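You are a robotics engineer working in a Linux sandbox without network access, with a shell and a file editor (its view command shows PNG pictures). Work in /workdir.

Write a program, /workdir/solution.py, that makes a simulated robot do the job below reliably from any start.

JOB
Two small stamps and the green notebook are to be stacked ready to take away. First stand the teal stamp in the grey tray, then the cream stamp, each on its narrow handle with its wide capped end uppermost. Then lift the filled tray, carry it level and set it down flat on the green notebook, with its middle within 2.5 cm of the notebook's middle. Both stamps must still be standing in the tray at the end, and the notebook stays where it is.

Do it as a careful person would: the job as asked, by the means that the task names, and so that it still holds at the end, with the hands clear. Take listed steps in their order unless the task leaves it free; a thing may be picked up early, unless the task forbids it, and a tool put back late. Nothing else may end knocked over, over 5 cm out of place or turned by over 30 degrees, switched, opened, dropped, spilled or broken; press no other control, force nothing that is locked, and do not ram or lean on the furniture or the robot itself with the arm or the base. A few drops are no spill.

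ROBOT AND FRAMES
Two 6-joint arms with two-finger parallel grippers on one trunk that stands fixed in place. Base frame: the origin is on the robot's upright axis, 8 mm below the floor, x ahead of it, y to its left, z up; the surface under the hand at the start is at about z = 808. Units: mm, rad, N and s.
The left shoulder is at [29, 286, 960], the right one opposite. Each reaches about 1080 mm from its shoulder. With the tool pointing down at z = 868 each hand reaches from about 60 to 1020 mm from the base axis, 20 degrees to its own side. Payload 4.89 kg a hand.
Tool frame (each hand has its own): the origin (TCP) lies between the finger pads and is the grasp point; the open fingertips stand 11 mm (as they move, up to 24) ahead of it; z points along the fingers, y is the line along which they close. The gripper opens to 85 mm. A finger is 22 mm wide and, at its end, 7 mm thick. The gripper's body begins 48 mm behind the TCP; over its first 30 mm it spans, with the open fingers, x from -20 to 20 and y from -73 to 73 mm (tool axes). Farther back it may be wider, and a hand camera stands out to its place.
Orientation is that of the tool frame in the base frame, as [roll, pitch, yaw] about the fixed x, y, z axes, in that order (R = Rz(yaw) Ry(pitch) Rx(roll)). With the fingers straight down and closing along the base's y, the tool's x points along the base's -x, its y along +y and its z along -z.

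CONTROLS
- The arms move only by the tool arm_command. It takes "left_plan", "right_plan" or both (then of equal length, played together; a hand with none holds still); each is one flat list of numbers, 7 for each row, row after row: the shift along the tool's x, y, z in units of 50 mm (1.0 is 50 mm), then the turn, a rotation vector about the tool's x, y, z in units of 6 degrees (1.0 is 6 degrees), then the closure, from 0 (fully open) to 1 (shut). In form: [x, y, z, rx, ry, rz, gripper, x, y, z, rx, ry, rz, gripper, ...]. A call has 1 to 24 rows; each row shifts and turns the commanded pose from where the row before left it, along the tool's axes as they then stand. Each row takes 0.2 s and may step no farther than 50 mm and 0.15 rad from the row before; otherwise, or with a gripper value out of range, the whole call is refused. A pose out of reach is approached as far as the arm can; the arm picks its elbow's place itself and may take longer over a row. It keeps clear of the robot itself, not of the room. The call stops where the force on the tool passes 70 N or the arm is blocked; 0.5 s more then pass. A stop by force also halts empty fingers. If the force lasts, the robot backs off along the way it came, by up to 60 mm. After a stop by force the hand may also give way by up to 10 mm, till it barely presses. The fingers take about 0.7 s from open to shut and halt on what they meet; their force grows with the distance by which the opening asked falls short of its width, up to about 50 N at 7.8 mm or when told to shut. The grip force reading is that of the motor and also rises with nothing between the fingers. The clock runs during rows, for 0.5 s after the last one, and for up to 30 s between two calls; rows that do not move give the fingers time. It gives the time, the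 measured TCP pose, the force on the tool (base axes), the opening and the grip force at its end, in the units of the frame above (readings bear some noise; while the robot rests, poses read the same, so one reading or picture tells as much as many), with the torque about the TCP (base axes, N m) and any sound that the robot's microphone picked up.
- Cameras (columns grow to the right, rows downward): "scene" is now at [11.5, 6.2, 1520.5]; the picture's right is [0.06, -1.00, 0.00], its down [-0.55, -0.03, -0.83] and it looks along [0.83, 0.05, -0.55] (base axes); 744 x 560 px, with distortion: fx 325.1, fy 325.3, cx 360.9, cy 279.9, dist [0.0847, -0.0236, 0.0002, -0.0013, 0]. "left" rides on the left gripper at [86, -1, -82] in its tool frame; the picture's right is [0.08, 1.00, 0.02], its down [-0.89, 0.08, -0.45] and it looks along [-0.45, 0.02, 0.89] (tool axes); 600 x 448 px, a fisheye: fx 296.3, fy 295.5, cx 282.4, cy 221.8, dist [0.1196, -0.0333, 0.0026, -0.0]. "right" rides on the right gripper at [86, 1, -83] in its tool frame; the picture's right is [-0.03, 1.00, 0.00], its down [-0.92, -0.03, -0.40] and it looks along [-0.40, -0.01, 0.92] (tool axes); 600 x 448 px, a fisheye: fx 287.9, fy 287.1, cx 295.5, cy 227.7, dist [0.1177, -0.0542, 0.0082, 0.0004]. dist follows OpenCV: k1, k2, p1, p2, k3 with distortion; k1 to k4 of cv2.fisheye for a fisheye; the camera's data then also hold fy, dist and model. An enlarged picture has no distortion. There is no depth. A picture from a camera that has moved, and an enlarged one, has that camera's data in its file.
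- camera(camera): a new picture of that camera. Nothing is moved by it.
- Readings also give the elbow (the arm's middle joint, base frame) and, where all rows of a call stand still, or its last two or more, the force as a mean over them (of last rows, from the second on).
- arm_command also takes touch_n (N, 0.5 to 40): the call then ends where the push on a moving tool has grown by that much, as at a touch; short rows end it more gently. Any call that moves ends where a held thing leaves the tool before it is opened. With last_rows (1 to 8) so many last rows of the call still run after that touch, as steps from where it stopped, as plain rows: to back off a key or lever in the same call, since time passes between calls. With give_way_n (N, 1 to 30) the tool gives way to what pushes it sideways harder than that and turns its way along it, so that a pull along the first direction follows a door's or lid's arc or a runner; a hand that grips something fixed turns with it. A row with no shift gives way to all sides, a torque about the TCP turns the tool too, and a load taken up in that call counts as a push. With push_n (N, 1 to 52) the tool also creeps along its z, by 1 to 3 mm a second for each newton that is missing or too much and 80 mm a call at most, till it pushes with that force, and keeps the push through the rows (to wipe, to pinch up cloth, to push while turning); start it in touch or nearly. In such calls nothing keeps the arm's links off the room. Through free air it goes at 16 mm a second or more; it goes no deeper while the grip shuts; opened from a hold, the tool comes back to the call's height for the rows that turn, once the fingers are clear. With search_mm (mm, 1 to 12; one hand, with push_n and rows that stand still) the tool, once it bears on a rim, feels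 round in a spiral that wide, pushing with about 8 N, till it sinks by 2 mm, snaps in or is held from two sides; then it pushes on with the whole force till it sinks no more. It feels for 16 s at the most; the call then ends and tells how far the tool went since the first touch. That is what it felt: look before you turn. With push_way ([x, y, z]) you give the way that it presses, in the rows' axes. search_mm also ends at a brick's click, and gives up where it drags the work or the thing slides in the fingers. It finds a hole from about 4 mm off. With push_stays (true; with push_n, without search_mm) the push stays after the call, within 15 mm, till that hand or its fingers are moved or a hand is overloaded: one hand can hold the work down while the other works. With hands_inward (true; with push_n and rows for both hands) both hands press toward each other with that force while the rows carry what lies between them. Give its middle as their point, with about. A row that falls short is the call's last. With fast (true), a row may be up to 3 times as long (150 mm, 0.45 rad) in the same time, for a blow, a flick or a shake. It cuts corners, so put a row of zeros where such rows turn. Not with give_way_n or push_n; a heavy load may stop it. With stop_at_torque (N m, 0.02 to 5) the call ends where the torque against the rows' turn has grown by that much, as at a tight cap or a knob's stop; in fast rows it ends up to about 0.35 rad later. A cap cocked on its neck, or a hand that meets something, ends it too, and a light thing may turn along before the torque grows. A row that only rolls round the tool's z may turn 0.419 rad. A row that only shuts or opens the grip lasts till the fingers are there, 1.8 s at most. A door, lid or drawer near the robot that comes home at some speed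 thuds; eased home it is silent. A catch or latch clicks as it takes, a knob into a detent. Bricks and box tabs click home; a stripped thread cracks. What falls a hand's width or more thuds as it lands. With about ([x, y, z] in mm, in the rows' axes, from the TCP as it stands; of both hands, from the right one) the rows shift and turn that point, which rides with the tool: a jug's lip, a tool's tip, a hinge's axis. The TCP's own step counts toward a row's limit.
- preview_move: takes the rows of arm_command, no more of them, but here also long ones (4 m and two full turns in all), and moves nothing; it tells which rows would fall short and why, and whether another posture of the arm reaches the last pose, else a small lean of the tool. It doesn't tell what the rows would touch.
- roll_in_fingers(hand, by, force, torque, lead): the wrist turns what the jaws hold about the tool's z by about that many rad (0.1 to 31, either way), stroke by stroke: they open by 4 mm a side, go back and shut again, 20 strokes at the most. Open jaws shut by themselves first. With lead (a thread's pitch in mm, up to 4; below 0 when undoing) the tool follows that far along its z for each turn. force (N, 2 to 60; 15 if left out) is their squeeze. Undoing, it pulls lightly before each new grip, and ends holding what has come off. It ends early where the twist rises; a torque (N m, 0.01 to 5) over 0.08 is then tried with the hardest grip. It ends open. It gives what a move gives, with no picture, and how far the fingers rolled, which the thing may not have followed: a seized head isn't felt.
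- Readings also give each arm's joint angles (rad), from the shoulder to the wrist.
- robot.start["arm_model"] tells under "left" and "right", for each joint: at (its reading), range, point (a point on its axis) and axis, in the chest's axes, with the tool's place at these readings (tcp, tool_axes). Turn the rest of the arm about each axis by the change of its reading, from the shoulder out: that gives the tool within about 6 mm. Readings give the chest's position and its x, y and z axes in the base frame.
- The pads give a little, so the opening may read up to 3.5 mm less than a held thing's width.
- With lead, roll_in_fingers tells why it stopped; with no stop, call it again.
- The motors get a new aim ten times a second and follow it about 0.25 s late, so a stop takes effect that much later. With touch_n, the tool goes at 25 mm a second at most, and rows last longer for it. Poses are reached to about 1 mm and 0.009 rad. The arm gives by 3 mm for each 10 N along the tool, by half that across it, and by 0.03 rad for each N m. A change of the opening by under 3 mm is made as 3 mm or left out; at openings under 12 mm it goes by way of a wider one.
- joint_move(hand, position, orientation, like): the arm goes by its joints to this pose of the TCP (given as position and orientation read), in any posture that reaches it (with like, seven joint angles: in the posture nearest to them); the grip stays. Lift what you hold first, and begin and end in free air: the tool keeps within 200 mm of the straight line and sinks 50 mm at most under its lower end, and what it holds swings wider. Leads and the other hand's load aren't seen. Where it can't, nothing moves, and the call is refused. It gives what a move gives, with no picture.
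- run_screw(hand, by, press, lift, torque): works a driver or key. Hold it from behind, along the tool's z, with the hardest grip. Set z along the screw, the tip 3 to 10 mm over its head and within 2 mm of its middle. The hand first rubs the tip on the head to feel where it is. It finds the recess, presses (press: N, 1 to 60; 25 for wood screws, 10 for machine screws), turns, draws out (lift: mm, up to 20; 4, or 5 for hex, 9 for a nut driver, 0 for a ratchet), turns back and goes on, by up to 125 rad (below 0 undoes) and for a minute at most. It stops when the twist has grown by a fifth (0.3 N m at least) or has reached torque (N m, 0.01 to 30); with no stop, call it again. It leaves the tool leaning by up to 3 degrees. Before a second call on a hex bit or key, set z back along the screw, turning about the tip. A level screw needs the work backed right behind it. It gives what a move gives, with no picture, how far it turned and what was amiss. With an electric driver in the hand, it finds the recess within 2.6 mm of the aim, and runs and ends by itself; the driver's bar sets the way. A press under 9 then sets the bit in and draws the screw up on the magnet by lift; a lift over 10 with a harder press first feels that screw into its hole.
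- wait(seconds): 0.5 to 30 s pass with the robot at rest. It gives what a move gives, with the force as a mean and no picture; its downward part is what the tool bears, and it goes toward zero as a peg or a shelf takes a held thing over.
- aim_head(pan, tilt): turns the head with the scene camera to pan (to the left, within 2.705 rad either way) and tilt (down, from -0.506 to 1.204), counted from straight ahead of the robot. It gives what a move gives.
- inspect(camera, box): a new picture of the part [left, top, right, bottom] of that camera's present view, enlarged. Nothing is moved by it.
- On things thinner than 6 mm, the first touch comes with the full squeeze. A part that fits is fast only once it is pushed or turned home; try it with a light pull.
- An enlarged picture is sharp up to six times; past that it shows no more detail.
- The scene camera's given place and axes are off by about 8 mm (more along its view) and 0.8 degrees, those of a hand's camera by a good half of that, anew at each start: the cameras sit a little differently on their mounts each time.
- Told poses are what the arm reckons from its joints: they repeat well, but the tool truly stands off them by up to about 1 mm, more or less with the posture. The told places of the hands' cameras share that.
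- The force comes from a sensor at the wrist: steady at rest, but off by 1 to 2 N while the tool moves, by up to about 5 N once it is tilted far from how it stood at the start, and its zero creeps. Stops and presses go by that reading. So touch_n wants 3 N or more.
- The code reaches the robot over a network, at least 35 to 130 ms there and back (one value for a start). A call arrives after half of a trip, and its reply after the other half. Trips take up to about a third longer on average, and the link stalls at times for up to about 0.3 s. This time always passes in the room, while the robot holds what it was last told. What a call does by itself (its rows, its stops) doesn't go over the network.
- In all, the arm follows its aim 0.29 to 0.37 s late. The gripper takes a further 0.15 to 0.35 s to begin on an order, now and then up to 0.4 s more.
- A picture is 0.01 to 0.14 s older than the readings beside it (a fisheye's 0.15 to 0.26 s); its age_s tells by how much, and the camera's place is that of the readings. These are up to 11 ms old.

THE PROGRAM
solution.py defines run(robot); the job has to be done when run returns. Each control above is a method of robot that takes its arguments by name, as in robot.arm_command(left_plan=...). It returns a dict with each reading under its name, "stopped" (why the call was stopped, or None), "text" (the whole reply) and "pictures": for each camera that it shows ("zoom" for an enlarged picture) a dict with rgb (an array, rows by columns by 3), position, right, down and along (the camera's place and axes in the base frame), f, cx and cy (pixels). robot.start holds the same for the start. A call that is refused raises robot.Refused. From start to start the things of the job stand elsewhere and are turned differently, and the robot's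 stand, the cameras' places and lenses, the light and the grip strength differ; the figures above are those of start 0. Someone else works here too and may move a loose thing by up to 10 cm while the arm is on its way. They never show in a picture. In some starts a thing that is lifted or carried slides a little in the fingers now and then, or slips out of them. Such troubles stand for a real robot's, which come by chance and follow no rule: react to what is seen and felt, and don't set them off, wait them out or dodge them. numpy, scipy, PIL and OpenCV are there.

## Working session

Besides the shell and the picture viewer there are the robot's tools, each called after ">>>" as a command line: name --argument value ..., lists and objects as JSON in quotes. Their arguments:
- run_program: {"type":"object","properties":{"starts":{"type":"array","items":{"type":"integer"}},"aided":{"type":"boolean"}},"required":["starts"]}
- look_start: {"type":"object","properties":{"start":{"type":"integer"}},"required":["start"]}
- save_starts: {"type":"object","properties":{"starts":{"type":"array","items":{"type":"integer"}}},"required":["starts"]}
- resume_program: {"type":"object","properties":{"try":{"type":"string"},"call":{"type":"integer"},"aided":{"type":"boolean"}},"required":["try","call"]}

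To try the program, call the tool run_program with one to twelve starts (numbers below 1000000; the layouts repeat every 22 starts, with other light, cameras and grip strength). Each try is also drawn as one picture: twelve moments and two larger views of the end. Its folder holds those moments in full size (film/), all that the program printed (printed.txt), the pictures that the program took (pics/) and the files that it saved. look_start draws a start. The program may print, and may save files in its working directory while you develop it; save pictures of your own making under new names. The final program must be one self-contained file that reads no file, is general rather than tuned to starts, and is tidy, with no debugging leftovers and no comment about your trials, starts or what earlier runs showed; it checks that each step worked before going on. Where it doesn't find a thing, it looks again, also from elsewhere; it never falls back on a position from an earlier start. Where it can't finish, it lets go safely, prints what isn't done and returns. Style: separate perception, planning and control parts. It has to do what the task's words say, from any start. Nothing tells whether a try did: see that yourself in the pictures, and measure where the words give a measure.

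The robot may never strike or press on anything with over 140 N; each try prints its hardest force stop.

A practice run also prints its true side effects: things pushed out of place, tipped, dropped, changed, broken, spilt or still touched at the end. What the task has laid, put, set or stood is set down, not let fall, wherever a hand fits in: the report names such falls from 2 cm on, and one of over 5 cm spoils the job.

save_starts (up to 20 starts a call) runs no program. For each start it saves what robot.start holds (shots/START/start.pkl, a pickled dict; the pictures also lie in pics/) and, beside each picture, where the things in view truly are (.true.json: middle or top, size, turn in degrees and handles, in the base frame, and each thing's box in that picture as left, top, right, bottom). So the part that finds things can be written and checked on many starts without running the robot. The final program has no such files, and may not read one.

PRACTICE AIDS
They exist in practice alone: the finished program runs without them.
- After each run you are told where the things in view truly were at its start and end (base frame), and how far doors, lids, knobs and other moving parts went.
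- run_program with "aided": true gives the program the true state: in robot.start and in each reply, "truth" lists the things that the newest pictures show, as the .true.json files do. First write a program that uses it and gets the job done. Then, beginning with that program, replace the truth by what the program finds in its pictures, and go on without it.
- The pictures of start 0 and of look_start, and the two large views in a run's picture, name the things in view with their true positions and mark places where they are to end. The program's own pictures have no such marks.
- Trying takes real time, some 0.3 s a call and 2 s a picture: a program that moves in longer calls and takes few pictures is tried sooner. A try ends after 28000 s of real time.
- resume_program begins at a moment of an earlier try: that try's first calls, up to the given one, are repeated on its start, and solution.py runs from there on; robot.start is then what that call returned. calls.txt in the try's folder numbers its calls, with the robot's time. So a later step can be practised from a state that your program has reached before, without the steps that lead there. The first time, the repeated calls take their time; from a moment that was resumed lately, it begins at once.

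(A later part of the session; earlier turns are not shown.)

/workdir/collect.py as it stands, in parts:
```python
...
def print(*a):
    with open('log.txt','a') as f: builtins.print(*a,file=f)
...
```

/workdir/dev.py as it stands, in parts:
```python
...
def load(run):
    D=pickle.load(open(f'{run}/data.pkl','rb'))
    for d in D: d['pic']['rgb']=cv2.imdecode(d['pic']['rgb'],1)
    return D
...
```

```bash
cd /workdir && ls -la . src && cat src/a_geometry.py src/b_view.py src/c_colour.py
```

```text
.:
total 84
drwxr-xr-x  8 agent agent 4096 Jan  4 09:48 .
drwxr-xr-x 22 root  root  4096 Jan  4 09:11 ..
-rw-r--r--  1 agent agent 4519 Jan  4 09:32 aided1.py
-rw-r--r--  1 agent agent 5558 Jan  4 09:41 collect.py
-rw-r--r--  1 agent agent 2351 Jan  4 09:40 colstat.py
-rw-r--r--  1 agent agent  676 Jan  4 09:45 dev.py
-rw-r--r--  1 agent agent  515 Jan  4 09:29 mont.py
drwxr-xr-x  2 agent agent 4096 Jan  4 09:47 my
drwxr-xr-x  2 agent agent 4096 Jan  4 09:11 pics
drwxr-xr-x 26 agent agent 4096 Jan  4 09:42 runs
drwxr-xr-x 42 agent agent 4096 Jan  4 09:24 shots
-rw-r--r--  1 agent agent 5558 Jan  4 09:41 solution.py
drwxr-xr-x  2 agent agent 4096 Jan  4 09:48 src
drwxr-xr-x  3 agent agent 4096 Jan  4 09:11 start0
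-rw-r--r--  1 agent agent  812 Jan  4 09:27 summ.py
-rw-r--r--  1 agent agent  908 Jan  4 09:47 t_cal.py
-rw-r--r--  1 agent agent 1013 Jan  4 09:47 t_col.py
-rw-r--r--  1 agent agent 2293 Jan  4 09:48 t_find.py

src:
total 36
drwxr-xr-x 2 agent agent 4096 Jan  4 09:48 .
drwxr-xr-x 8 agent agent 4096 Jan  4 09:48 ..
-rw-r--r-- 1 agent agent 4613 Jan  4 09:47 a_geometry.py
-rw-r--r-- 1 agent agent 3058 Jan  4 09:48 b_view.py
-rw-r--r-- 1 agent agent 2546 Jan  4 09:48 c_colour.py
-rw-r--r-- 1 agent agent 3726 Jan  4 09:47 d_calib.py
-rw-r--r-- 1 agent agent 7210 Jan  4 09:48 e_find.py
"""Stand two stamps in the tray, then set the tray on the notebook.

The file has five parts: geometry, perception, planning, control and the job.
Lengths are in mm and angles in rad, in the base frame unless said otherwise.
"""
import copy
import itertools
from dataclasses import dataclass

import cv2
import numpy as np
from scipy.optimize import least_squares
from scipy.spatial.transform import Rotation

# ======================================================================
# Geometry: poses, and the shapes of the things and of the gripper
# ======================================================================

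UP = np.array([0.0, 0.0, 1.0])

STAMPS = ("teal", "cream")  # in the order in which they go into the tray
# Foot, neck, body and cap, as (radius, bottom, top) along the stamp's axis.
STAMP_PROFILE = ((8.7, 0.0, 3.5), (6.6, 3.5, 19.5), (11.8, 19.5, 25.0), (13.0, 25.0, 35.3))
STAMP_MIDDLE = 23.0  # middle of its bulk, from the foot
CAP_MIDDLE = 30.0
CAP_WIDTH = 26.0
TRAY_SIZE = np.array([150.0, 100.0, 22.0])
TRAY_WALL, TRAY_FLOOR, TRAY_CORNER = 3.0, 4.0, 10.0
NOTEBOOK_SIZE = np.array([210.0, 155.0, 13.0])

FULL_OPENING = 85.0
FINGER_HALF_WIDTH = 11.0


def unit(v):
    return v / np.linalg.norm(v, axis=-1, keepdims=True)


def turn(vector):
    """The matrix of a rotation vector."""
    return Rotation.from_rotvec(vector).as_matrix()


def rotation_vector(matrix):
    return Rotation.from_matrix(matrix).as_rotvec()


def flat_distance(a, b):
    return float(np.linalg.norm((a - b)[:2]))


def bearing(v):
    return float(np.arctan2(v[1], v[0]))


@dataclass
class Pose:
    """A frame: its origin p, and its axes as the columns of R."""
    p: np.ndarray
    R: np.ndarray

    def __matmul__(self, other):
        return Pose(self.point(other.p), self.R @ other.R)

    def inverse(self):
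        return Pose(-self.R.T @ self.p, self.R.T)

    def point(self, local):
        return np.asarray(local) @ self.R.T + self.p

    def local(self, point):
        return (point - self.p) @ self.R

    def shifted(self, by):
        return Pose(self.p + by, self.R)

    def turned(self, vector, pivot):
        rotation = turn(vector)
        return Pose(pivot + rotation @ (self.p - pivot), rotation @ self.R)

    def toward(self, other, share):
        swing = rotation_vector(self.R.T @ other.R)
        return Pose(self.p + share * (other.p - self.p), self.R @ turn(share * swing))

    @property
    def lean(self):
        """The angle between its z axis and the vertical."""
        return float(np.arccos(np.clip(self.R[2, 2], -1, 1)))


def prism(outline, bottom, top):
    return np.vstack([np.column_stack([outline, np.full(len(outline), z)]) for z in (bottom, top)])


def rounded_rectangle(length, width, radius):
    angles = (np.arange(24) + 0.5) * np.pi / 12
    ring = np.column_stack([np.cos(angles), np.sin(angles)])
    return radius * ring + np.sign(ring) * [length / 2 - radius, width / 2 - radius]


# A shape is a list of convex parts. Its frame lies in the middle of its underside.
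STAMP_SHAPE = [prism(rounded_rectangle(2 * r, 2 * r, r), a, b) for r, a, b in STAMP_PROFILE]
SHAPES = {
    "teal": STAMP_SHAPE,
    "cream": STAMP_SHAPE,
    "tray": [prism(rounded_rectangle(*TRAY_SIZE[:2], TRAY_CORNER), 0.0, TRAY_SIZE[2])],
    "notebook": [prism(rounded_rectangle(*NOTEBOOK_SIZE[:2], 4.0),
                       NOTEBOOK_SIZE[2] - 1.0, NOTEBOOK_SIZE[2])],  # its top cover
}


def tip_reach(opening):
    """How far the fingertips, which swing on links, stand ahead of the TCP."""
    return float(np.sqrt(57.5 ** 2 - (opening / 2 - 5.7) ** 2) - 33.2)


def gripper_boxes(opening):
    """Fingers, links and body as boxes (two opposite corners) in the tool frame."""
    tip, face = tip_reach(opening), opening / 2
    boxes = [((-20, -73, -78), (20, 73, -48)), ((-42, -42, -160), (42, 42, -78))]
    # (from, to) behind the tip, thickness outward from the pad, half width
    finger = ((0, 14, 8, FINGER_HALF_WIDTH), (14, 36, 14, FINGER_HALF_WIDTH),
              (36, 44, 26, 14), (44, 58, 35, 19), (58, tip + 48, 46, 20))
    for (front, back, thick, half), side in itertools.product(finger, (-1, 1)):
        boxes.append(((-half, side * face, tip - back), (half, side * (face + thick), tip - front)))
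    return np.array(boxes, float)


def box_points(box, spacing):
    """A grid of points on the faces of a box."""
    ticks = [np.linspace(a, b, int(np.ceil(abs(b - a) / spacing)) + 1) for a, b in box.T]
    grid = np.stack(np.meshgrid(*ticks), -1).reshape(-1, 3)
    return grid[(np.isclose(grid, box[0]) | np.isclose(grid, box[1])).any(1)]


# ======================================================================
# Perception: pictures, colours, calibration, finding and fitting things
# ======================================================================

class View:
    """One picture, with the pose and lens of its camera.

    For a hand's camera, the tool's pose and opening tell what the fingers hide,
    and mount is how the camera truly sits against its told pose.
    """

    def __init__(self, picture, tool=None, opening=FULL_OPENING, mount=None):
        self.lens = picture
        self.rgb = np.asarray(picture["rgb"], np.float32)
        axes = np.column_stack([picture[k] for k in ("right", "down", "along")])
        self.eye = Pose(np.array(picture["position"], float), turn(rotation_vector(axes)))
        if mount is not None:
            self.eye = self.eye @ mount
        self.likeness, self.evidence = {}, {}
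        hidden = (cv2.blur(self.rgb.max(2), (5, 5)) < 4).astype(np.uint8)
        if tool is not None:
            for box in gripper_boxes(opening)[2:]:
                pixels = self.project(tool.point(box_points(box, 12.0)))
                cv2.fillConvexPoly(hidden, cv2.convexHull(np.int32(pixels)), 1)
        self.hidden = cv2.dilate(hidden, cv2.getStructuringElement(cv2.MORPH_ELLIPSE, (25, 25))) > 0

    def remounted(self, error):
        """The same picture, with the camera moved by a pose in its own frame."""
        view = copy.copy(self)
        view.eye = self.eye @ error
        return view

    def project(self, points):
        x, y, z = np.moveaxis(self.eye.local(points), -1, 0)
        k = self.lens["dist"]
        off_axis = np.hypot(x, y) + 1e-9
        angle = np.arctan2(off_axis, z)
        if self.lens["model"] == "fisheye":
            angle = np.minimum(angle, 1.35)
            scale = angle * np.polyval([k[3], k[2], k[1], k[0], 1], angle ** 2) / off_axis
            u, v = x * scale, y * scale
        else:
            scale = np.tan(np.minimum(angle, 1.05)) / off_axis
            a, b = x * scale, y * scale
            r2 = a * a + b * b
            radial = np.polyval([k[4], k[1], k[0], 1], r2)
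            u = a * radial + 2 * k[2] * a * b + k[3] * (r2 + 2 * a * a)
            v = b * radial + 2 * k[3] * a * b + k[2] * (r2 + 2 * b * b)
        return np.stack([self.lens["cx"] + self.lens["f"] * u,
                         self.lens["cy"] + self.lens["fy"] * v], -1)

    def sample(self, image, points):
        """The image's values at a 2-D array of points; NaN where they aren't seen."""
        image = np.where(self.hidden, np.nan, image).astype(np.float32)
        return cv2.remap(image, self.project(points).astype(np.float32), None, cv2.INTER_LINEAR,
                         borderMode=cv2.BORDER_CONSTANT, borderValue=np.nan)


def level_grid(centre, half, step):
    """A horizontal grid of points, indexed by x and then y."""
    xs, ys = (np.arange(-h, h + step / 2, step) for h in np.broadcast_to(half, 2))
    return centre + np.stack(np.meshgrid(xs, ys, [0.0], indexing="ij"), -1)[:, :, 0]


def chroma(rgb):
    """Shares of red, green and blue, which shading leaves nearly unchanged."""
    rgb = np.asarray(rgb, np.float32)
    return rgb / rgb.sum(-1, keepdims=True)


def chroma_image(view):
    return chroma(cv2.GaussianBlur(view.rgb, (0, 0), 0.8) + 1)


class Palette:
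    """The colours of the things as one camera shows them in the present light."""

    def __init__(self, view, area):
        """Learns the wood from the desk in this area, and the white from paper and tray."""
        image = chroma_image(view)
        shares = np.stack([view.sample(image[..., i], area) for i in range(3)], -1)
        light = view.sample(view.rgb.min(2), area)
        shares, light = shares[np.isfinite(light)], light[np.isfinite(light)]
        wood = np.median(shares, axis=0)
        white = np.median(shares[light >= np.percentile(light, 95)], axis=0)
        cream, teal, deep_teal, green = (chroma(white * tint) for tint in (
            (1.07, 1.0, 0.80), (0.66, 1.0, 1.0), (0.30, 1.0, 0.98), (0.53, 1.0, 0.52)))
        self.colours = {
            "wood": [wood, chroma(wood ** 1.4 / white ** 0.4)],
            "tray": [white, 0.93 * white + 0.07 * teal],
            "notebook": [green],
            "teal": [teal, deep_teal, (teal + deep_teal) / 2],
            "cream": [cream, 0.85 * cream + 0.15 * wood, 0.65 * cream + 0.35 * wood],
        }

    def paint(self, view):
        """Gives the view two maps (0 to 1) for each thing.

        Likeness takes in the thing's shaded sides and serves to trace its outline.
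        Evidence is stricter and serves to tell it from other things.
        """
        image = chroma_image(view)
        gaps = {name: np.min([np.linalg.norm(image - c, axis=2) for c in colours], axis=0)
                for name, colours in self.colours.items()}
        for name, own in gaps.items():
            other = np.min([gap for key, gap in gaps.items() if key != name], axis=0)
            likeness = np.clip(0.5 + 3.5 * (other / (own + other + 1e-6) - 0.5), 0, 1)
            # Pixels where two colours meet can look like a third; opening removes them.
            view.likeness[name] = cv2.morphologyEx(likeness, cv2.MORPH_OPEN, np.ones((5, 5)))
        light = cv2.blur(view.rgb.sum(2), (3, 3))
        lit = np.clip((light / np.median(light[~view.hidden]) - 0.6) / 0.3, 0, 1)
        pure = np.clip((0.06 - np.linalg.norm(image - self.colours["cream"][0], axis=2)) / 0.025, 0, 1)
        view.evidence = dict(view.likeness, cream=view.likeness["cream"] * lit * pure)
        return view
```

```bash
cd /workdir && cat src/d_calib.py src/e_find.py
```

```text
def grain_map(view, grid):
    """The wood's fine texture as seen from straight above; NaN off the bare wood."""
    grey = view.sample(np.log(view.rgb.sum(2) + 30), grid)
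    bare = cv2.medianBlur(np.uint8(view.sample(view.likeness["wood"], grid) > 0.5), 7)
    bare = (cv2.erode(bare, np.ones((7, 7))) > 0) & np.isfinite(grey)
    grey, weight = np.where(bare, grey, 0), bare.astype(np.float32)
    fine, coarse = (cv2.GaussianBlur(grey, (0, 0), s) / (cv2.GaussianBlur(weight, (0, 0), s) + 1e-6)
                    for s in (1.2, 5.0))
    return np.where(bare, fine - coarse, np.nan).astype(np.float32)


def grain_matches(first, second, search, half=20):
    """Patches of one map found in another, as (index, shift, weight matrix)."""
    padded = np.pad(np.nan_to_num(second), search)
    for i, j in itertools.product(*(range(half, n - half, 24) for n in first.shape)):
        window = np.s_[i - half:i + half + 1, j - half:j + half + 1]
        if np.isnan(first[window] + second[window]).mean() > 0.1:
            continue
        area = padded[i - half:i + half + 2 * search + 1, j - half:j + half + 2 * search + 1]
        score = cv2.matchTemplate(area, np.nan_to_num(first[window]), cv2.TM_CCOEFF_NORMED)
        a, b = np.unravel_index(score.argmax(), score.shape)
        if score[a, b] < 0.7 or min(a, b) == 0 or max(a, b) == 2 * search:
            continue
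        s = score[a - 1:a + 2, b - 1:b + 2].astype(float)
        slope = np.array([s[2, 1] - s[0, 1], s[1, 2] - s[1, 0]]) / 2
        mixed = (s[0, 2] + s[2, 0] - s[0, 0] - s[2, 2]) / 4
        sharpness = np.array([[2 * s[1, 1] - s[0, 1] - s[2, 1], mixed],
                              [mixed, 2 * s[1, 1] - s[1, 0] - s[1, 2]]])
        if np.linalg.eigvalsh(sharpness)[0] > 0.005:
            shift = np.array([a, b]) - search + np.linalg.solve(sharpness, slope)
            yield (i, j), shift, np.linalg.cholesky(sharpness / np.trace(sharpness)).T


def calibrate(views, centre):
    """The hand camera's mounting error and the table's height, or None.

    They are those at which the wood's grain falls on the same spots in all views.
    """
    def mount(x):
        return Pose(x[:3], turn(np.radians(x[3:6])))

    def hits(view, rays, x):
        eye = view.eye @ mount(x)
        rays = rays @ eye.R.T
        return (eye.p + rays * (x[6] - eye.p[2]) / rays[:, 2:])[:, :2]

    def misses(x):
        return np.vstack([np.einsum("nij,nj->ni", weights, hits(a, rays_a, x) - hits(b, rays_b, x))
                          for a, rays_a, b, rays_b, weights in pairs])

    def residuals(x):
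        return np.concatenate([misses(x).ravel(), x[:3] / 8, x[3:6]])

    x = np.array([0, 0, 0, 0, 0, 0, centre[2]], float)
    for search in (36, 6):
        grid = level_grid(np.append(centre[:2], x[6]), (200, 260), 1.0)
        moved = [view.remounted(mount(x)) for view in views]
        maps = [grain_map(view, grid) for view in moved]
        pairs = []
        for a, b in itertools.combinations(range(len(views)), 2):
            found = list(grain_matches(maps[a], maps[b], search))
            if found:
                here = np.array([grid[index] for index, _, _ in found])
                there = here + [np.append(shift, 0) for _, shift, _ in found]
                pairs.append((views[a], moved[a].eye.local(here), views[b],
                              moved[b].eye.local(there), np.array([w for _, _, w in found])))
        if len(pairs) < len(views):
            return None
        for loss, scale in (("soft_l1", 1.0), ("cauchy", 0.7)):
            x = least_squares(residuals, x, loss=loss, f_scale=scale).x
    if (np.linalg.norm(misses(x), axis=1) < 1.5).sum() < 60:
        return None
    return mount(x), float(x[6])


# How far a fit may leave its first guess: along x, y, z and about x, y, z.
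FLAT = (30, 30, 0.5, 1e-3, 1e-3, 0.3)
FLAT_ANY_HEIGHT = (30, 30, 8, 1e-3, 1e-3, 0.3)
FREE = (30, 30, 15, 0.15, 0.15, 0.3)
MIN_SCORE = 0.55


@dataclass
class Sighting:
    pose: Pose
    score: float  # how well the outline parts the thing's colour from the rest, up to 1
    seen: float  # the share of the outline that is in view

    @property
    def good(self):
        return self.score > MIN_SCORE and self.seen > 0.35


def outline(shape, pose, eye, count=90):
    """Points along the shape's silhouette as seen from eye, and their outward normals."""
    parts = [pose.point(part) for part in shape]
    ahead = unit(unit(np.vstack(parts) - eye).mean(0))
    across = np.linalg.svd(ahead[None])[2][1:]

    def flat(points):
        return (points - eye) @ across.T / np.maximum((points - eye) @ ahead, 1.0)[:, None]

    rings = [part[cv2.convexHull(np.float32(1000 * flat(part)), returnPoints=False)[:, 0]]
             for part in parts]
    spacing = np.pi * np.ptp(np.vstack(shape), axis=0).max() / count
    points, normals = [], []
    for ring in rings:
        edges = np.roll(ring, -1, 0) - ring
        ends = np.cumsum(np.linalg.norm(edges, axis=1))
        along = np.arange(spacing / 2, ends[-1], spacing)
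        k = np.searchsorted(ends, along)
        p = ring[k] + edges[k] + unit(edges[k]) * (along - ends[k])[:, None]
        n = unit(np.cross(edges[k], p - eye))
        n *= np.sign(np.sum(n * (p - ring.mean(0)), 1, keepdims=True))
        free = np.ones(len(p), bool)
        for other in (flat(r) for r in rings if r is not ring):
            side, to_point = np.roll(other, -1, 0) - other, flat(p)[:, None] - other
            cross = side[:, 0] * to_point[..., 1] - side[:, 1] * to_point[..., 0]
            free &= ~((cross > 0).all(1) | (cross < 0).all(1))
        points.append(p[free])
        normals.append(n[free])
    return np.vstack(points), np.vstack(normals)


def profiles(name, pose, view, offsets):
    """The thing's likeness along lines across its outline."""
    points, normals = outline(SHAPES[name], pose, view.eye.p)
    lines = points[:, None] + np.asarray(offsets)[:, None] * normals[:, None]
    return points, normals, view.sample(view.likeness[name], lines)


def rate(name, pose, views):
    steps = []
    for view in views:
        gap = max(1.5, 2.5 * np.linalg.norm(pose.p - view.eye.p) / view.lens["f"])
        values = profiles(name, pose, view, (-gap, gap))[2]
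        steps.append(values[:, 0] - values[:, 1])
    steps = np.concatenate(steps)
    seen = np.isfinite(steps)
    return Sighting(pose, float(steps[seen].mean()) if seen.any() else 0.0, float(seen.mean()))


def fit(name, pose, views, freedom, ranges=(16, 12, 8, 5, 4, 3)):
    """Moves the thing's shape until its outline lies on the edges of its colour."""
    middle = np.vstack(SHAPES[name]).mean(0)
    # The seventh unknown widens the outline all round, for blur and for the thing's size.
    prior = np.diag(1 / np.square([*freedom, 0.7]))
    total = np.zeros(7)
    for reach in ranges:
        pivot, offsets = pose.point(middle), np.linspace(-reach, reach, 33)
        places = (offsets[4:] + offsets[:-4]) / 2
        rows, misses, weights = [], [], []
        for view in views:
            points, normals, values = profiles(name, pose, view, offsets + total[6])
            drops = np.clip(np.nan_to_num(values[:, :-4] - values[:, 4:]), 0, 1)
            best = (drops * (1 - 0.5 * np.abs(places) / reach)).argmax(1)
            drops *= np.abs(np.arange(len(places)) - best[:, None]) <= 4
            misses.append(drops @ places / (drops.sum(1) + 1e-6))
            weights.append(drops.max(1) ** 2)
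            rows.append(np.column_stack([normals, np.cross(points - pivot, normals),
                                         np.ones(len(points))]))
        rows, misses, weights = np.vstack(rows), np.concatenate(misses), np.concatenate(weights)
        step = np.zeros(7)
        for tolerance in (reach, reach / 3, reach / 6):
            trust = 0.3 * weights / (1 + ((misses - rows @ step) / tolerance) ** 2)
            step = np.linalg.solve(rows.T * trust @ rows + prior,
                                   rows.T @ (trust * misses) - prior @ total)
        total += step
        pose = pose.turned(step[3:6], pivot).shifted(step[:3])
    return rate(name, pose, views)


def candidates(name, views, centre, half, step=3.0):
    """Places (and yaws) around centre where a patch has the thing's colour and size."""
    height = {"tray": TRAY_SIZE[2], "notebook": NOTEBOOK_SIZE[2]}.get(name, CAP_MIDDLE)
    length, width = {"tray": TRAY_SIZE[:2], "notebook": NOTEBOOK_SIZE[:2]}.get(name, (20.0, 20.0))
    margin, band = (10, 9) if name in STAMPS else (6, 15)
    radius = step * np.ceil((np.hypot(length, width) / 2 + 1.5 * (margin + band)) / step)
    grid = level_grid(centre + height * UP, np.add(half, length / 2), step)
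    maps = np.array([2 * view.sample(view.evidence[name], grid) - 1 for view in views])
    signed = np.float32(np.nansum(maps, 0) / np.maximum(np.isfinite(maps).sum(0), 1))
    yaws = [0.0] if name in STAMPS else np.radians(np.arange(-90, 90, 7.5))
    scores = []
    for yaw in yaws:
        local = np.abs(level_grid(np.zeros(3), radius, step) @ turn(yaw * UP))
        beyond = np.maximum(local[..., 0] - length / 2, local[..., 1] - width / 2)
        inside, around = beyond < 0, (beyond > margin) & (beyond <= margin + band)
        kernel = (inside / inside.sum() - around / around.sum()) / 2
        scores.append(cv2.filter2D(signed, -1, kernel, borderType=cv2.BORDER_CONSTANT))
    score, which = np.max(scores, 0), np.argmax(scores, 0)
    least = max(0.3, 0.65 * score.max())
    for _ in range(3):
        index = np.unravel_index(score.argmax(), score.shape)
        if score[index] < least:
            return
        yield Pose(grid[index] - height * UP, turn(yaws[which[index]] * UP))
        score[np.linalg.norm(grid - grid[index], axis=2) < width / 2 + 25] = 0


def stamp_guesses(place):
    """A stamp at this place: on its handle, on its cap, and lying in every direction."""
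    yield place
    yield place.turned(np.array([np.pi, 0, 0]), place.p + STAMP_PROFILE[-1][2] / 2 * UP)
    sunk = place.shifted((CAP_WIDTH / 2 - STAMP_MIDDLE) * UP)
    for yaw in np.radians(np.arange(0, 360, 30)):
        yield sunk.turned(turn(yaw * UP) @ [np.radians(84), 0, 0], sunk.p + STAMP_MIDDLE * UP)


def find(name, views, centre, half, close=False):
    """The best sighting of the thing around centre, a point of what it rests on, or None.

    From afar it is taken to rest flat. Two close views also tell how it leans or lies.
    """
    sightings = []
    for place in candidates(name, views, centre, half):
        guesses = stamp_guesses(place) if name in STAMPS else [place]
        rough = [fit(name, guess, views, FLAT_ANY_HEIGHT, (20, 12, 8, 5)) for guess in guesses]
        for first in sorted(rough, key=lambda s: -s.score)[:3]:
            sightings.append(fit(name, first.pose, views, FREE if close else FLAT, (10, 7, 5, 4, 3)))
    return max((s for s in sightings if s.good), key=lambda s: s.score, default=None)
```

```bash
cd /workdir && cat aided1.py && cat dev.py && cat t_find.py
```

```text
import numpy as np, cv2, pickle
from scipy.spatial.transform import Rotation as Rot
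DOWN=np.diag([-1.,1,-1])
UP=np.array([0,0,1.])
def att(heading,tilt):
    return Rot.from_euler('yz',[-tilt,heading]).as_matrix()@DOWN
class Hand:
    def __init__(s,robot,side):
        s.robot=robot; s.side=side; s.r=robot.start; s.sync(); s.open=85.; s.last=''
    def sync(s):
        s.p=np.array(s.r[s.side+'_position']); s.R=Rot.from_euler('xyz',s.r[s.side+'_orientation']).as_matrix()
    def send(s,poses,tag,**kw):
        for k in range(0,len(poses),24):
            plan=[]
            for p,R,w in poses[k:k+24]:
                plan+=list(s.R.T@(p-s.p)/50)+list(Rot.from_matrix(s.R.T@R).as_rotvec()/np.radians(6))+[1-w/85]
                s.p,s.R,s.open=p,R,w
            s.r=r=s.robot.arm_command(**{s.side+'_plan':[float(v) for v in plan]},**kw)
            h=s.side
            e=Rot.from_matrix(s.R.T@Rot.from_euler('xyz',r[h+'_orientation']).as_matrix()).as_rotvec()
            print(f"{r['time_s']:5.1f} {tag:8s} {r[h+'_position']} err {np.round(r[h+'_position']-s.p,1)} {np.round(e,3)} F {r[h+'_contact_force']} T {r[h+'_ft_torque']} w {r[h+'_grip_width']} gf {r[h+'_finger_force']}", r['stopped'] or '', [l for l in r['text'].split('\n') if not l.startswith(('left','right','time','chest','head'))] or '')
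            T=truth(r); t=' | '.join(f"{n[:5]} {T[n]['centre']} y{T[n]['yaw']} t{T[n]['tilt']}" for n in ('teal stamp','cream stamp','grey stamp tray','green notebook') if n in T)
            if t!=s.last: print('        ',t); s.last=t
            if r['stopped']: s.sync(); return False
        return True
    def move(s,p,R=None,w=None,speed=150,tag='move',**kw):
        p=np.array(p,float); R=s.R if R is None else R; w=s.open if w is None else w
        rv=Rot.from_matrix(s.R.T@R).as_rotvec()
        n=int(max(2,np.ceil(1.57*np.linalg.norm(p-s.p)/(speed*.2)),np.ceil(1.57*np.linalg.norm(rv)/.13)))
        u=(1-np.cos(np.pi*np.arange(1,n+1)/n))/2
        return s.send([(s.p+(p-s.p)*t,s.R@Rot.from_rotvec(rv*t).as_matrix(),w) for t in u],tag,**kw)
    def touch(s,depth,step=1.,n=3):
        k=int(np.ceil(depth/step))
        return not s.send([(s.p-UP*step*(i+1),s.R,s.open) for i in range(k)],'touch',touch_n=n)
    def grip(s,w,step=6):
        k=int(np.ceil(abs(w-s.open)/step))
        s.send([(s.p,s.R,x) for x in list(np.linspace(s.open,w,k+1)[1:])+[w,w]],'grip')
def truth(r): return {t['name']:t for t in r['truth'] if 'centre' in t}
def run(robot):
    L=Hand(robot,'left'); Rr=Hand(robot,'right')
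    Rr.move([480,-520,1120],speed=230)
    T=truth(Rr.r); z0=T['teal stamp']['foot_top_z'][0]
    L.r=Rr.r
    def tray():
        t=truth(L.r)['grey stamp tray']; return np.array(t['centre'][:2]+[z0]),np.radians(t['yaw']+90)
    for name,off in (('teal stamp',36),('cream stamp',-36)):
        pos=lambda: np.array(truth(L.r)[name]['centre'][:2]+[z0])
        R=att(-.5,np.radians(15))
        for k in range(3):
            c=pos(); g=c+UP*30-R[:,2]*11
            L.move(g+UP*60,R,60,speed=220,tag='hover')
            if np.linalg.norm(pos()-c)>3: continue
            L.move(g,speed=80,tag='down')
            if np.linalg.norm(pos()-c)<3: break
            L.move(g+UP*60)
        L.grip(21)
        if not L.move(g+UP*34,speed=60,tag='lift'): return
        for k in range(2):
            tc,ty=tray(); d=tc+off*np.array([np.cos(ty),np.sin(ty),0]); R=att(ty,np.radians(15))
            g=d+UP*30-R[:,2]*11
            if not L.move(g+UP*34,R,speed=120,tag='carry'): return
        L.move(g+UP*9,speed=50,tag='lower')
        L.touch(10,.7)
        L.grip(44)
        L.move(L.p+UP*60,speed=80,tag='up')
    tilt=np.radians(30)
    for k in range(3):
        tc,ty=tray(); R=att(ty,tilt); u=np.array([np.cos(ty),np.sin(ty),0]); v=np.cross(UP,u)
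        tip=tc+48.5*v-15*u+UP*(6+11*np.sin(tilt)); g=tip-24*R[:,2]
        L.move(g+UP*60,R,24,tag='hover')
        if np.linalg.norm(tray()[0]-tc)<3: break
    L.move(g,speed=60,tag='down')
    robot.camera(camera='left')
    L.grip(0,4)
    if not L.move(g+UP*26,speed=40,tag='lift'): return
    robot.camera(camera='left')
    rel=R.T@(tc-g)
    nb=np.array(truth(robot.camera(camera='scene')).get('green notebook',T['green notebook'])['centre'][:2]+[z0])
    R=att(np.arctan2(nb[1]-420,nb[0]-60)+.1,tilt); g=nb-R@rel
    if not L.move(g+UP*26,R,speed=90,tag='carry'): return
    L.move(g+UP*17,speed=30,tag='lower')
    L.touch(10,.7)
    L.grip(22,4)
    L.move(L.p+UP*60-20*R[:,2],speed=60,tag='up')
    robot.camera(camera='left')
import pickle, cv2, numpy as np, glob
def load(run):
    D=pickle.load(open(f'{run}/data.pkl','rb'))
    for d in D: d['pic']['rgb']=cv2.imdecode(d['pic']['rgb'],1)
    return D
def mont(ims,cols,out='my/m.png',scale=1):
    h=max(i.shape[0] for i in ims); w=max(i.shape[1] for i in ims); M=np.zeros((-(-len(ims)//cols)*h,cols*w,3),np.uint8)
    for k,i in enumerate(ims):
        if i.ndim==2: i=np.dstack([i]*3)
        M[k//cols*h:k//cols*h+i.shape[0],k%cols*w:k%cols*w+i.shape[1]]=i
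    cv2.imwrite(out,cv2.resize(M,None,fx=scale,fy=scale,interpolation=cv2.INTER_AREA)[...,::-1])
def label(im,t):
    im=im.copy(); cv2.putText(im,t,(4,18),0,.6,(255,255,255),2); return im
from dev import *
import time,sys
exec(''.join(open(f).read() for f in sorted(glob.glob('src/[a-e]_*.py'))))
cal=pickle.load(open('my/cal.pkl','rb'))
def mk(d,m=None):
    r=d['reading']; c=d['cam']
    if c=='scene': return View(d['pic'])
    return View(d['pic'],Pose(np.array(r[c+'_position']),Rotation.from_euler('xyz',r[c+'_orientation']).as_matrix()),r[c+'_grip_width'],m)
TN={'teal':'teal stamp','cream':'cream stamp','tray':'grey stamp tray','notebook':'green notebook'}
HZ={'teal':16,'cream':16,'tray':11,'notebook':6.5}
def rep(n,s,T):
    if s is None: return f'{n[:4]} NONE'
    t=T.get(TN[n])
    if t is None: return f'{n[:4]} ?'
    e=s.pose.point([0,0,HZ[n]])-t['centre']
    return f"{n[:4]} {e[0]:.0f},{e[1]:.0f},{e[2]:.0f} L{np.degrees(s.pose.lean):.0f}/{t['tilt']} s{s.score:.2f}"
if __name__=='__main__':
  for run in sorted(glob.glob('runs/007_*')):
    D=load(run); m=Pose(*cal[run][:2]); z=cal[run][2]; area=level_grid(np.array([750,100,800.]),(250,400),8)
    t0=time.time(); o=[]
    v=mk(D[0]); Palette(v,area).paint(v)
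    o.append('head: '+' | '.join(rep(n,find(n,[v],np.array([800,0,808.]),(420,600)),D[0]['truth']) for n in TN))
    pal=Palette(mk(D[3]),area)
    def V(tag): 
        ds=[d for d in D if d['tag']==tag]; return [pal.paint(mk(d,m)) for d in ds],ds[-1]['truth']
    vs,T=V('cal')
    o.append('wide: '+' | '.join(rep(n,find(n,vs,np.array([800,0,z]),(420,600)),T) for n in TN))
    q=[]
    for tag,ns in (('nb',['notebook']),('tray',['tray']),('teal stamp',['teal']),('cream stamp',['cream']),('filled',['tray','teal','cream']),('dropped',['tray','teal','cream'])):
        vs,T=V(tag)
        for n in ns: q.append(rep(n,find(n,vs,np.array(T[TN[n]]['centre'][:2]+[z]),130,True),T))
    o.append('close: '+' | '.join(q)); q=[]
    for tag,n in (('hover cream stamp','cream'),('down cream stamp','cream'),('down teal stamp','teal'),('over teal stamp','tray'),('over cream stamp','tray'),('pinch','tray'),('held','tray')):
        vs,T=V(tag); t=T[TN[n]]
        p=Pose(np.array(t['centre'])-HZ[n]*UP+[4,-3,6*(tag=='held')],turn(np.radians(t['yaw']+90)*UP))
        q.append(rep(n,fit(n,p,vs[-1:],FREE if tag in('pinch','held') else FLAT),T))
    o.append('single: '+' | '.join(q))
    print(run,round(time.time()-t0,1)); print('  '+'\n  '.join(o))
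```

```bash
cd /workdir && cat collect.py; ls runs; python -c "
import pickle,json
s=pickle.load(open('shots/0/start.pkl','rb'))
print(s.keys()); print(json.dumps(s['arm_model']['left'],default=lambda x:list(x)))
print({k:(v if k!='rgb' else v.shape) for k,v in s['pictures']['left'].items()})
"; ls shots/0 shots/0/pics; cat shots/0/pics/000_scene.true.json | python -c "
import json,sys
for t in json.load(sys.stdin): print(t)" | head -30; nproc
```

```text
import numpy as np, cv2, pickle
from scipy.spatial.transform import Rotation as Rot
import builtins
def print(*a):
    with open('log.txt','a') as f: builtins.print(*a,file=f)
DOWN=np.diag([-1.,1,-1])
UP=np.array([0,0,1.])
def att(heading,tilt):
    return Rot.from_euler('yz',[-tilt,heading]).as_matrix()@DOWN
class Hand:
    def __init__(s,robot,side):
        s.robot=robot; s.side=side; s.r=robot.start; s.sync(); s.open=85.; s.last=''
    def sync(s):
        s.p=np.array(s.r[s.side+'_position']); s.R=Rot.from_euler('xyz',s.r[s.side+'_orientation']).as_matrix()
    def send(s,poses,tag,**kw):
        for k in range(0,len(poses),24):
            plan=[]
            for p,R,w in poses[k:k+24]:
                plan+=list(s.R.T@(p-s.p)/50)+list(Rot.from_matrix(s.R.T@R).as_rotvec()/np.radians(6))+[1-w/85]
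                s.p,s.R,s.open=p,R,w
            s.r=r=s.robot.arm_command(**{s.side+'_plan':[float(v) for v in plan]},**kw)
            h=s.side
            e=Rot.from_matrix(s.R.T@Rot.from_euler('xyz',r[h+'_orientation']).as_matrix()).as_rotvec()
            print(f"{r['time_s']:5.1f} {tag:8s} {r[h+'_position']} err {np.round(r[h+'_position']-s.p,1)} {np.round(e,3)} F {r[h+'_contact_force']} T {r[h+'_ft_torque']} w {r[h+'_grip_width']} gf {r[h+'_finger_force']}", r['stopped'] or '', [l for l in r['text'].split('\n') if not l.startswith(('left','right','time','chest','head'))] or '')
            T=truth(r); t=' | '.join(f"{n[:5]} {T[n]['centre']} y{T[n]['yaw']} t{T[n]['tilt']}" for n in ('teal stamp','cream stamp','grey stamp tray','green notebook') if n in T)
            if t!=s.last: print('        ',t); s.last=t
            if r['stopped']: s.sync(); return False
        return True
    def move(s,p,R=None,w=None,speed=150,tag='move',**kw):
        p=np.array(p,float); R=s.R if R is None else R; w=s.open if w is None else w
        rv=Rot.from_matrix(s.R.T@R).as_rotvec()
        n=int(max(2,np.ceil(1.57*np.linalg.norm(p-s.p)/(speed*.2)),np.ceil(1.57*np.linalg.norm(rv)/.13)))
        u=(1-np.cos(np.pi*np.arange(1,n+1)/n))/2
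        return s.send([(s.p+(p-s.p)*t,s.R@Rot.from_rotvec(rv*t).as_matrix(),w) for t in u],tag,**kw)
    def touch(s,depth,step=1.,n=3):
        k=int(np.ceil(depth/step))
        return not s.send([(s.p-UP*step*(i+1),s.R,s.open) for i in range(k)],'touch',touch_n=n)
    def grip(s,w,step=6):
        k=int(np.ceil(abs(w-s.open)/step))
        s.send([(s.p,s.R,x) for x in list(np.linspace(s.open,w,k+1)[1:])+[w,w]],'grip')
def truth(r): return {t['name']:t for t in r['truth'] if 'centre' in t}

def run(robot):
    data=[]
    try: run2(robot,data)
    finally: pickle.dump(data,open('data.pkl','wb'))
def run2(robot,data):
    L=Hand(robot,'left'); Rr=Hand(robot,'right')
    rng=np.random.default_rng(int(robot.start['pictures']['left']['f']*10))
    def snap(tag,cam='left'):
        r=robot.camera(camera=cam); p=dict(r['pictures'][cam]); p['rgb']=cv2.imencode('.png',p['rgb'])[1]
        data.append(dict(tag=tag,cam=cam,pic=p,truth=truth(r),reading={k:v for k,v in L.r.items() if k not in('pictures','truth','text')})); return truth(r)
    Rr.move([400,-400,1200],speed=230); L.r=Rr.r
    L.move([400,400,1200],speed=230)
    robot.aim_head(pan=0,tilt=.75)
    T=snap('park','scene'); snap('park'); snap('park','right')
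    z0=T['teal stamp']['foot_top_z'][0]
    def pos(n): return np.array({**T,**truth(L.r)}[n]['centre'][:2]+[z0])
    def view(c,dist,head,tilt,side=0):
        az=np.arctan2(c[1]-420,c[0]-60)
        R=att(az+head,tilt); return c-R@(dist*np.array([-np.sin(.14),0,np.cos(.14)])+[80,side,-80]),R
    def pair(tag,c,dist):
        tilt=.2 if np.hypot(c[0]-60,c[1]-420)<860 else .55
        for sd in(-50,50):
            L.move(*view(c,dist,0,tilt,sd),speed=230); snap(tag)
    c=np.array([650,100,z0])
    for h,t,d in((0,0,380),(1.,.35,330),(0,.55,330),(-.9,.35,330),(0,-.25,260)):
        L.move(*view(c,d,h,t),speed=230); snap('cal')
    def tray():
        t={**T,**truth(L.r)}['grey stamp tray']; return np.array(t['centre'][:2]+[z0]),np.radians(t['yaw']+90)
    pair('nb',pos('green notebook'),300)
    pair('tray',tray()[0],220)
    for name,off in (('teal stamp',36),('cream stamp',-36)):
        c=pos(name); pair(name,c,190)
        R=att(-.6,np.radians(15)); g=c+UP*30-R[:,2]*11
        L.move(g+UP*40,R,60,speed=220); snap('hover '+name)
        L.move(g,speed=80); snap('down '+name)
        L.grip(20,14)
        L.move(g+UP*34,speed=60,tag='lift')
        tc,ty=tray(); d=tc+off*np.array([np.cos(ty),np.sin(ty),0]); R=att(ty,np.radians(15))
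        g=d+UP*30-R[:,2]*11
        L.move(g+UP*34,R,speed=120,tag='carry'); snap('over '+name)
        L.touch(34,1.5)
        L.grip(44,12)
        L.move(L.p+UP*60,speed=80,tag='up')
    pair('filled',tray()[0],220)
    tilt=np.radians(30)
    tc,ty=tray(); R=att(ty,tilt); u=np.array([np.cos(ty),np.sin(ty),0]); v=np.cross(UP,u)
    tip=tc+48.5*v+4*u+UP*(6+11*np.sin(tilt)); g=tip-24*R[:,2]
    L.move(g+UP*60,R,24,tag='hover')
    L.move(g+UP*3,speed=60,tag='down'); L.touch(10,1); L.move(L.p+UP*1.5); g=L.p
    L.grip(0,12); snap('pinch')
    L.move(g+UP*30,speed=40,tag='lift'); snap('held')
    rel=R.T@(tc-g)
    nb=pos('green notebook'); nb=nb+(tc-nb)*rng.uniform(.1,.6)
    R=att(np.arctan2(nb[1]-420,nb[0]-60)+.1,tilt); g=nb-R@rel
    L.move(g+UP*30,R,speed=90,tag='carry'); snap('held')
    L.grip(12,30)
    L.move(L.p+UP*70,speed=60,tag='up')
    pair('dropped',tray()[0],220)
    L.move([560,0,1000],att(-.3,0),30,speed=230)
    Rr.move([430,-260,1150],att(1.2,.7),speed=230); snap('hand','right')
003_start0
004_start0
004_start3
005_start0
006_start0
006_start1
006_start10
006_start11
006_start12
006_start2
006_start4
006_start5
006_start6
006_start7
006_start8
006_start9
007_start10
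007_start11
007_start12
007_start20
007_start3
007_start4
007_start6
007_start8
dict_keys(['stopped', 'text', 'time_s', 'left_position', 'left_orientation', 'left_contact_force', 'left_ft_torque', 'left_grip_width', 'left_finger_force', 'left_joint angles', 'left_elbow', 'right_position', 'right_orientation', 'right_contact_force', 'right_ft_torque', 'right_grip_width', 'right_finger_force', 'right_joint angles', 'right_elbow', 'chest position', 'chest axes', 'head pan, tilt', 'pictures', 'arm_model'])
{"at": [0.22672, 0.07295, 0.0, 1.68302, 1.75615, 1.57027, 0.22654], "range": [[-2.96706, 2.96706], [-1.65806, 1.95477], [0.0, 0.0], [0.03491, 2.86234], [-1.15192, 4.76475], [-2.96706, 2.96706], [-3.05433, 3.05433]], "point": [[60.0, 420.0, 0.0], [29.0, 285.5, 0.0], [29.0, 285.5, 0.0], [88.6, 406.2, 423.9], [464.1, 319.6, 351.7], [435.5, 195.9, 351.7], [533.0, 173.3, 251.7]], "axis": [[0.0, 0.0, -1.0], [0.2248, 0.9744, 0.0], [0.0, 0.0, 0.0], [0.2248, 0.9744, 0.0], [-0.2248, -0.9744, 0.0], [0.9744, -0.2248, 0.0001], [0.0001, 0.0005, 1.0]], "slides": [false, false, false, false, false, false, false], "tcp": [533.0, 173.3, 109.6], "tool_axes": [[-1.0, 0.0002, 0.0001], [0.0002, 1.0, -0.0005], [-0.0001, -0.0005, -1.0]]}
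{'position': array([ 448. ,  172.3, 1150.2]), 'right': array([-0.0813,  0.9964, -0.0242]), 'down': array([0.8887, 0.0835, 0.4508]), 'along': array([ 0.4512,  0.0151, -0.8923]), 'f': 296.3, 'cx': 282.4, 'cy': 221.8, 'fy': 295.5, 'dist': array([ 0.1196, -0.0333,  0.0026, -0.    ]), 'model': 'fisheye', 'age_s': 0.185, 'rgb': (448, 600, 3)}
shots/0:
pics
start.pkl

shots/0/pics:
000_left.json
000_left.png
000_left.true.json
000_right.json
000_right.png
000_right.true.json
000_scene.json
000_scene.png
000_scene.true.json
time_s
things
2
```

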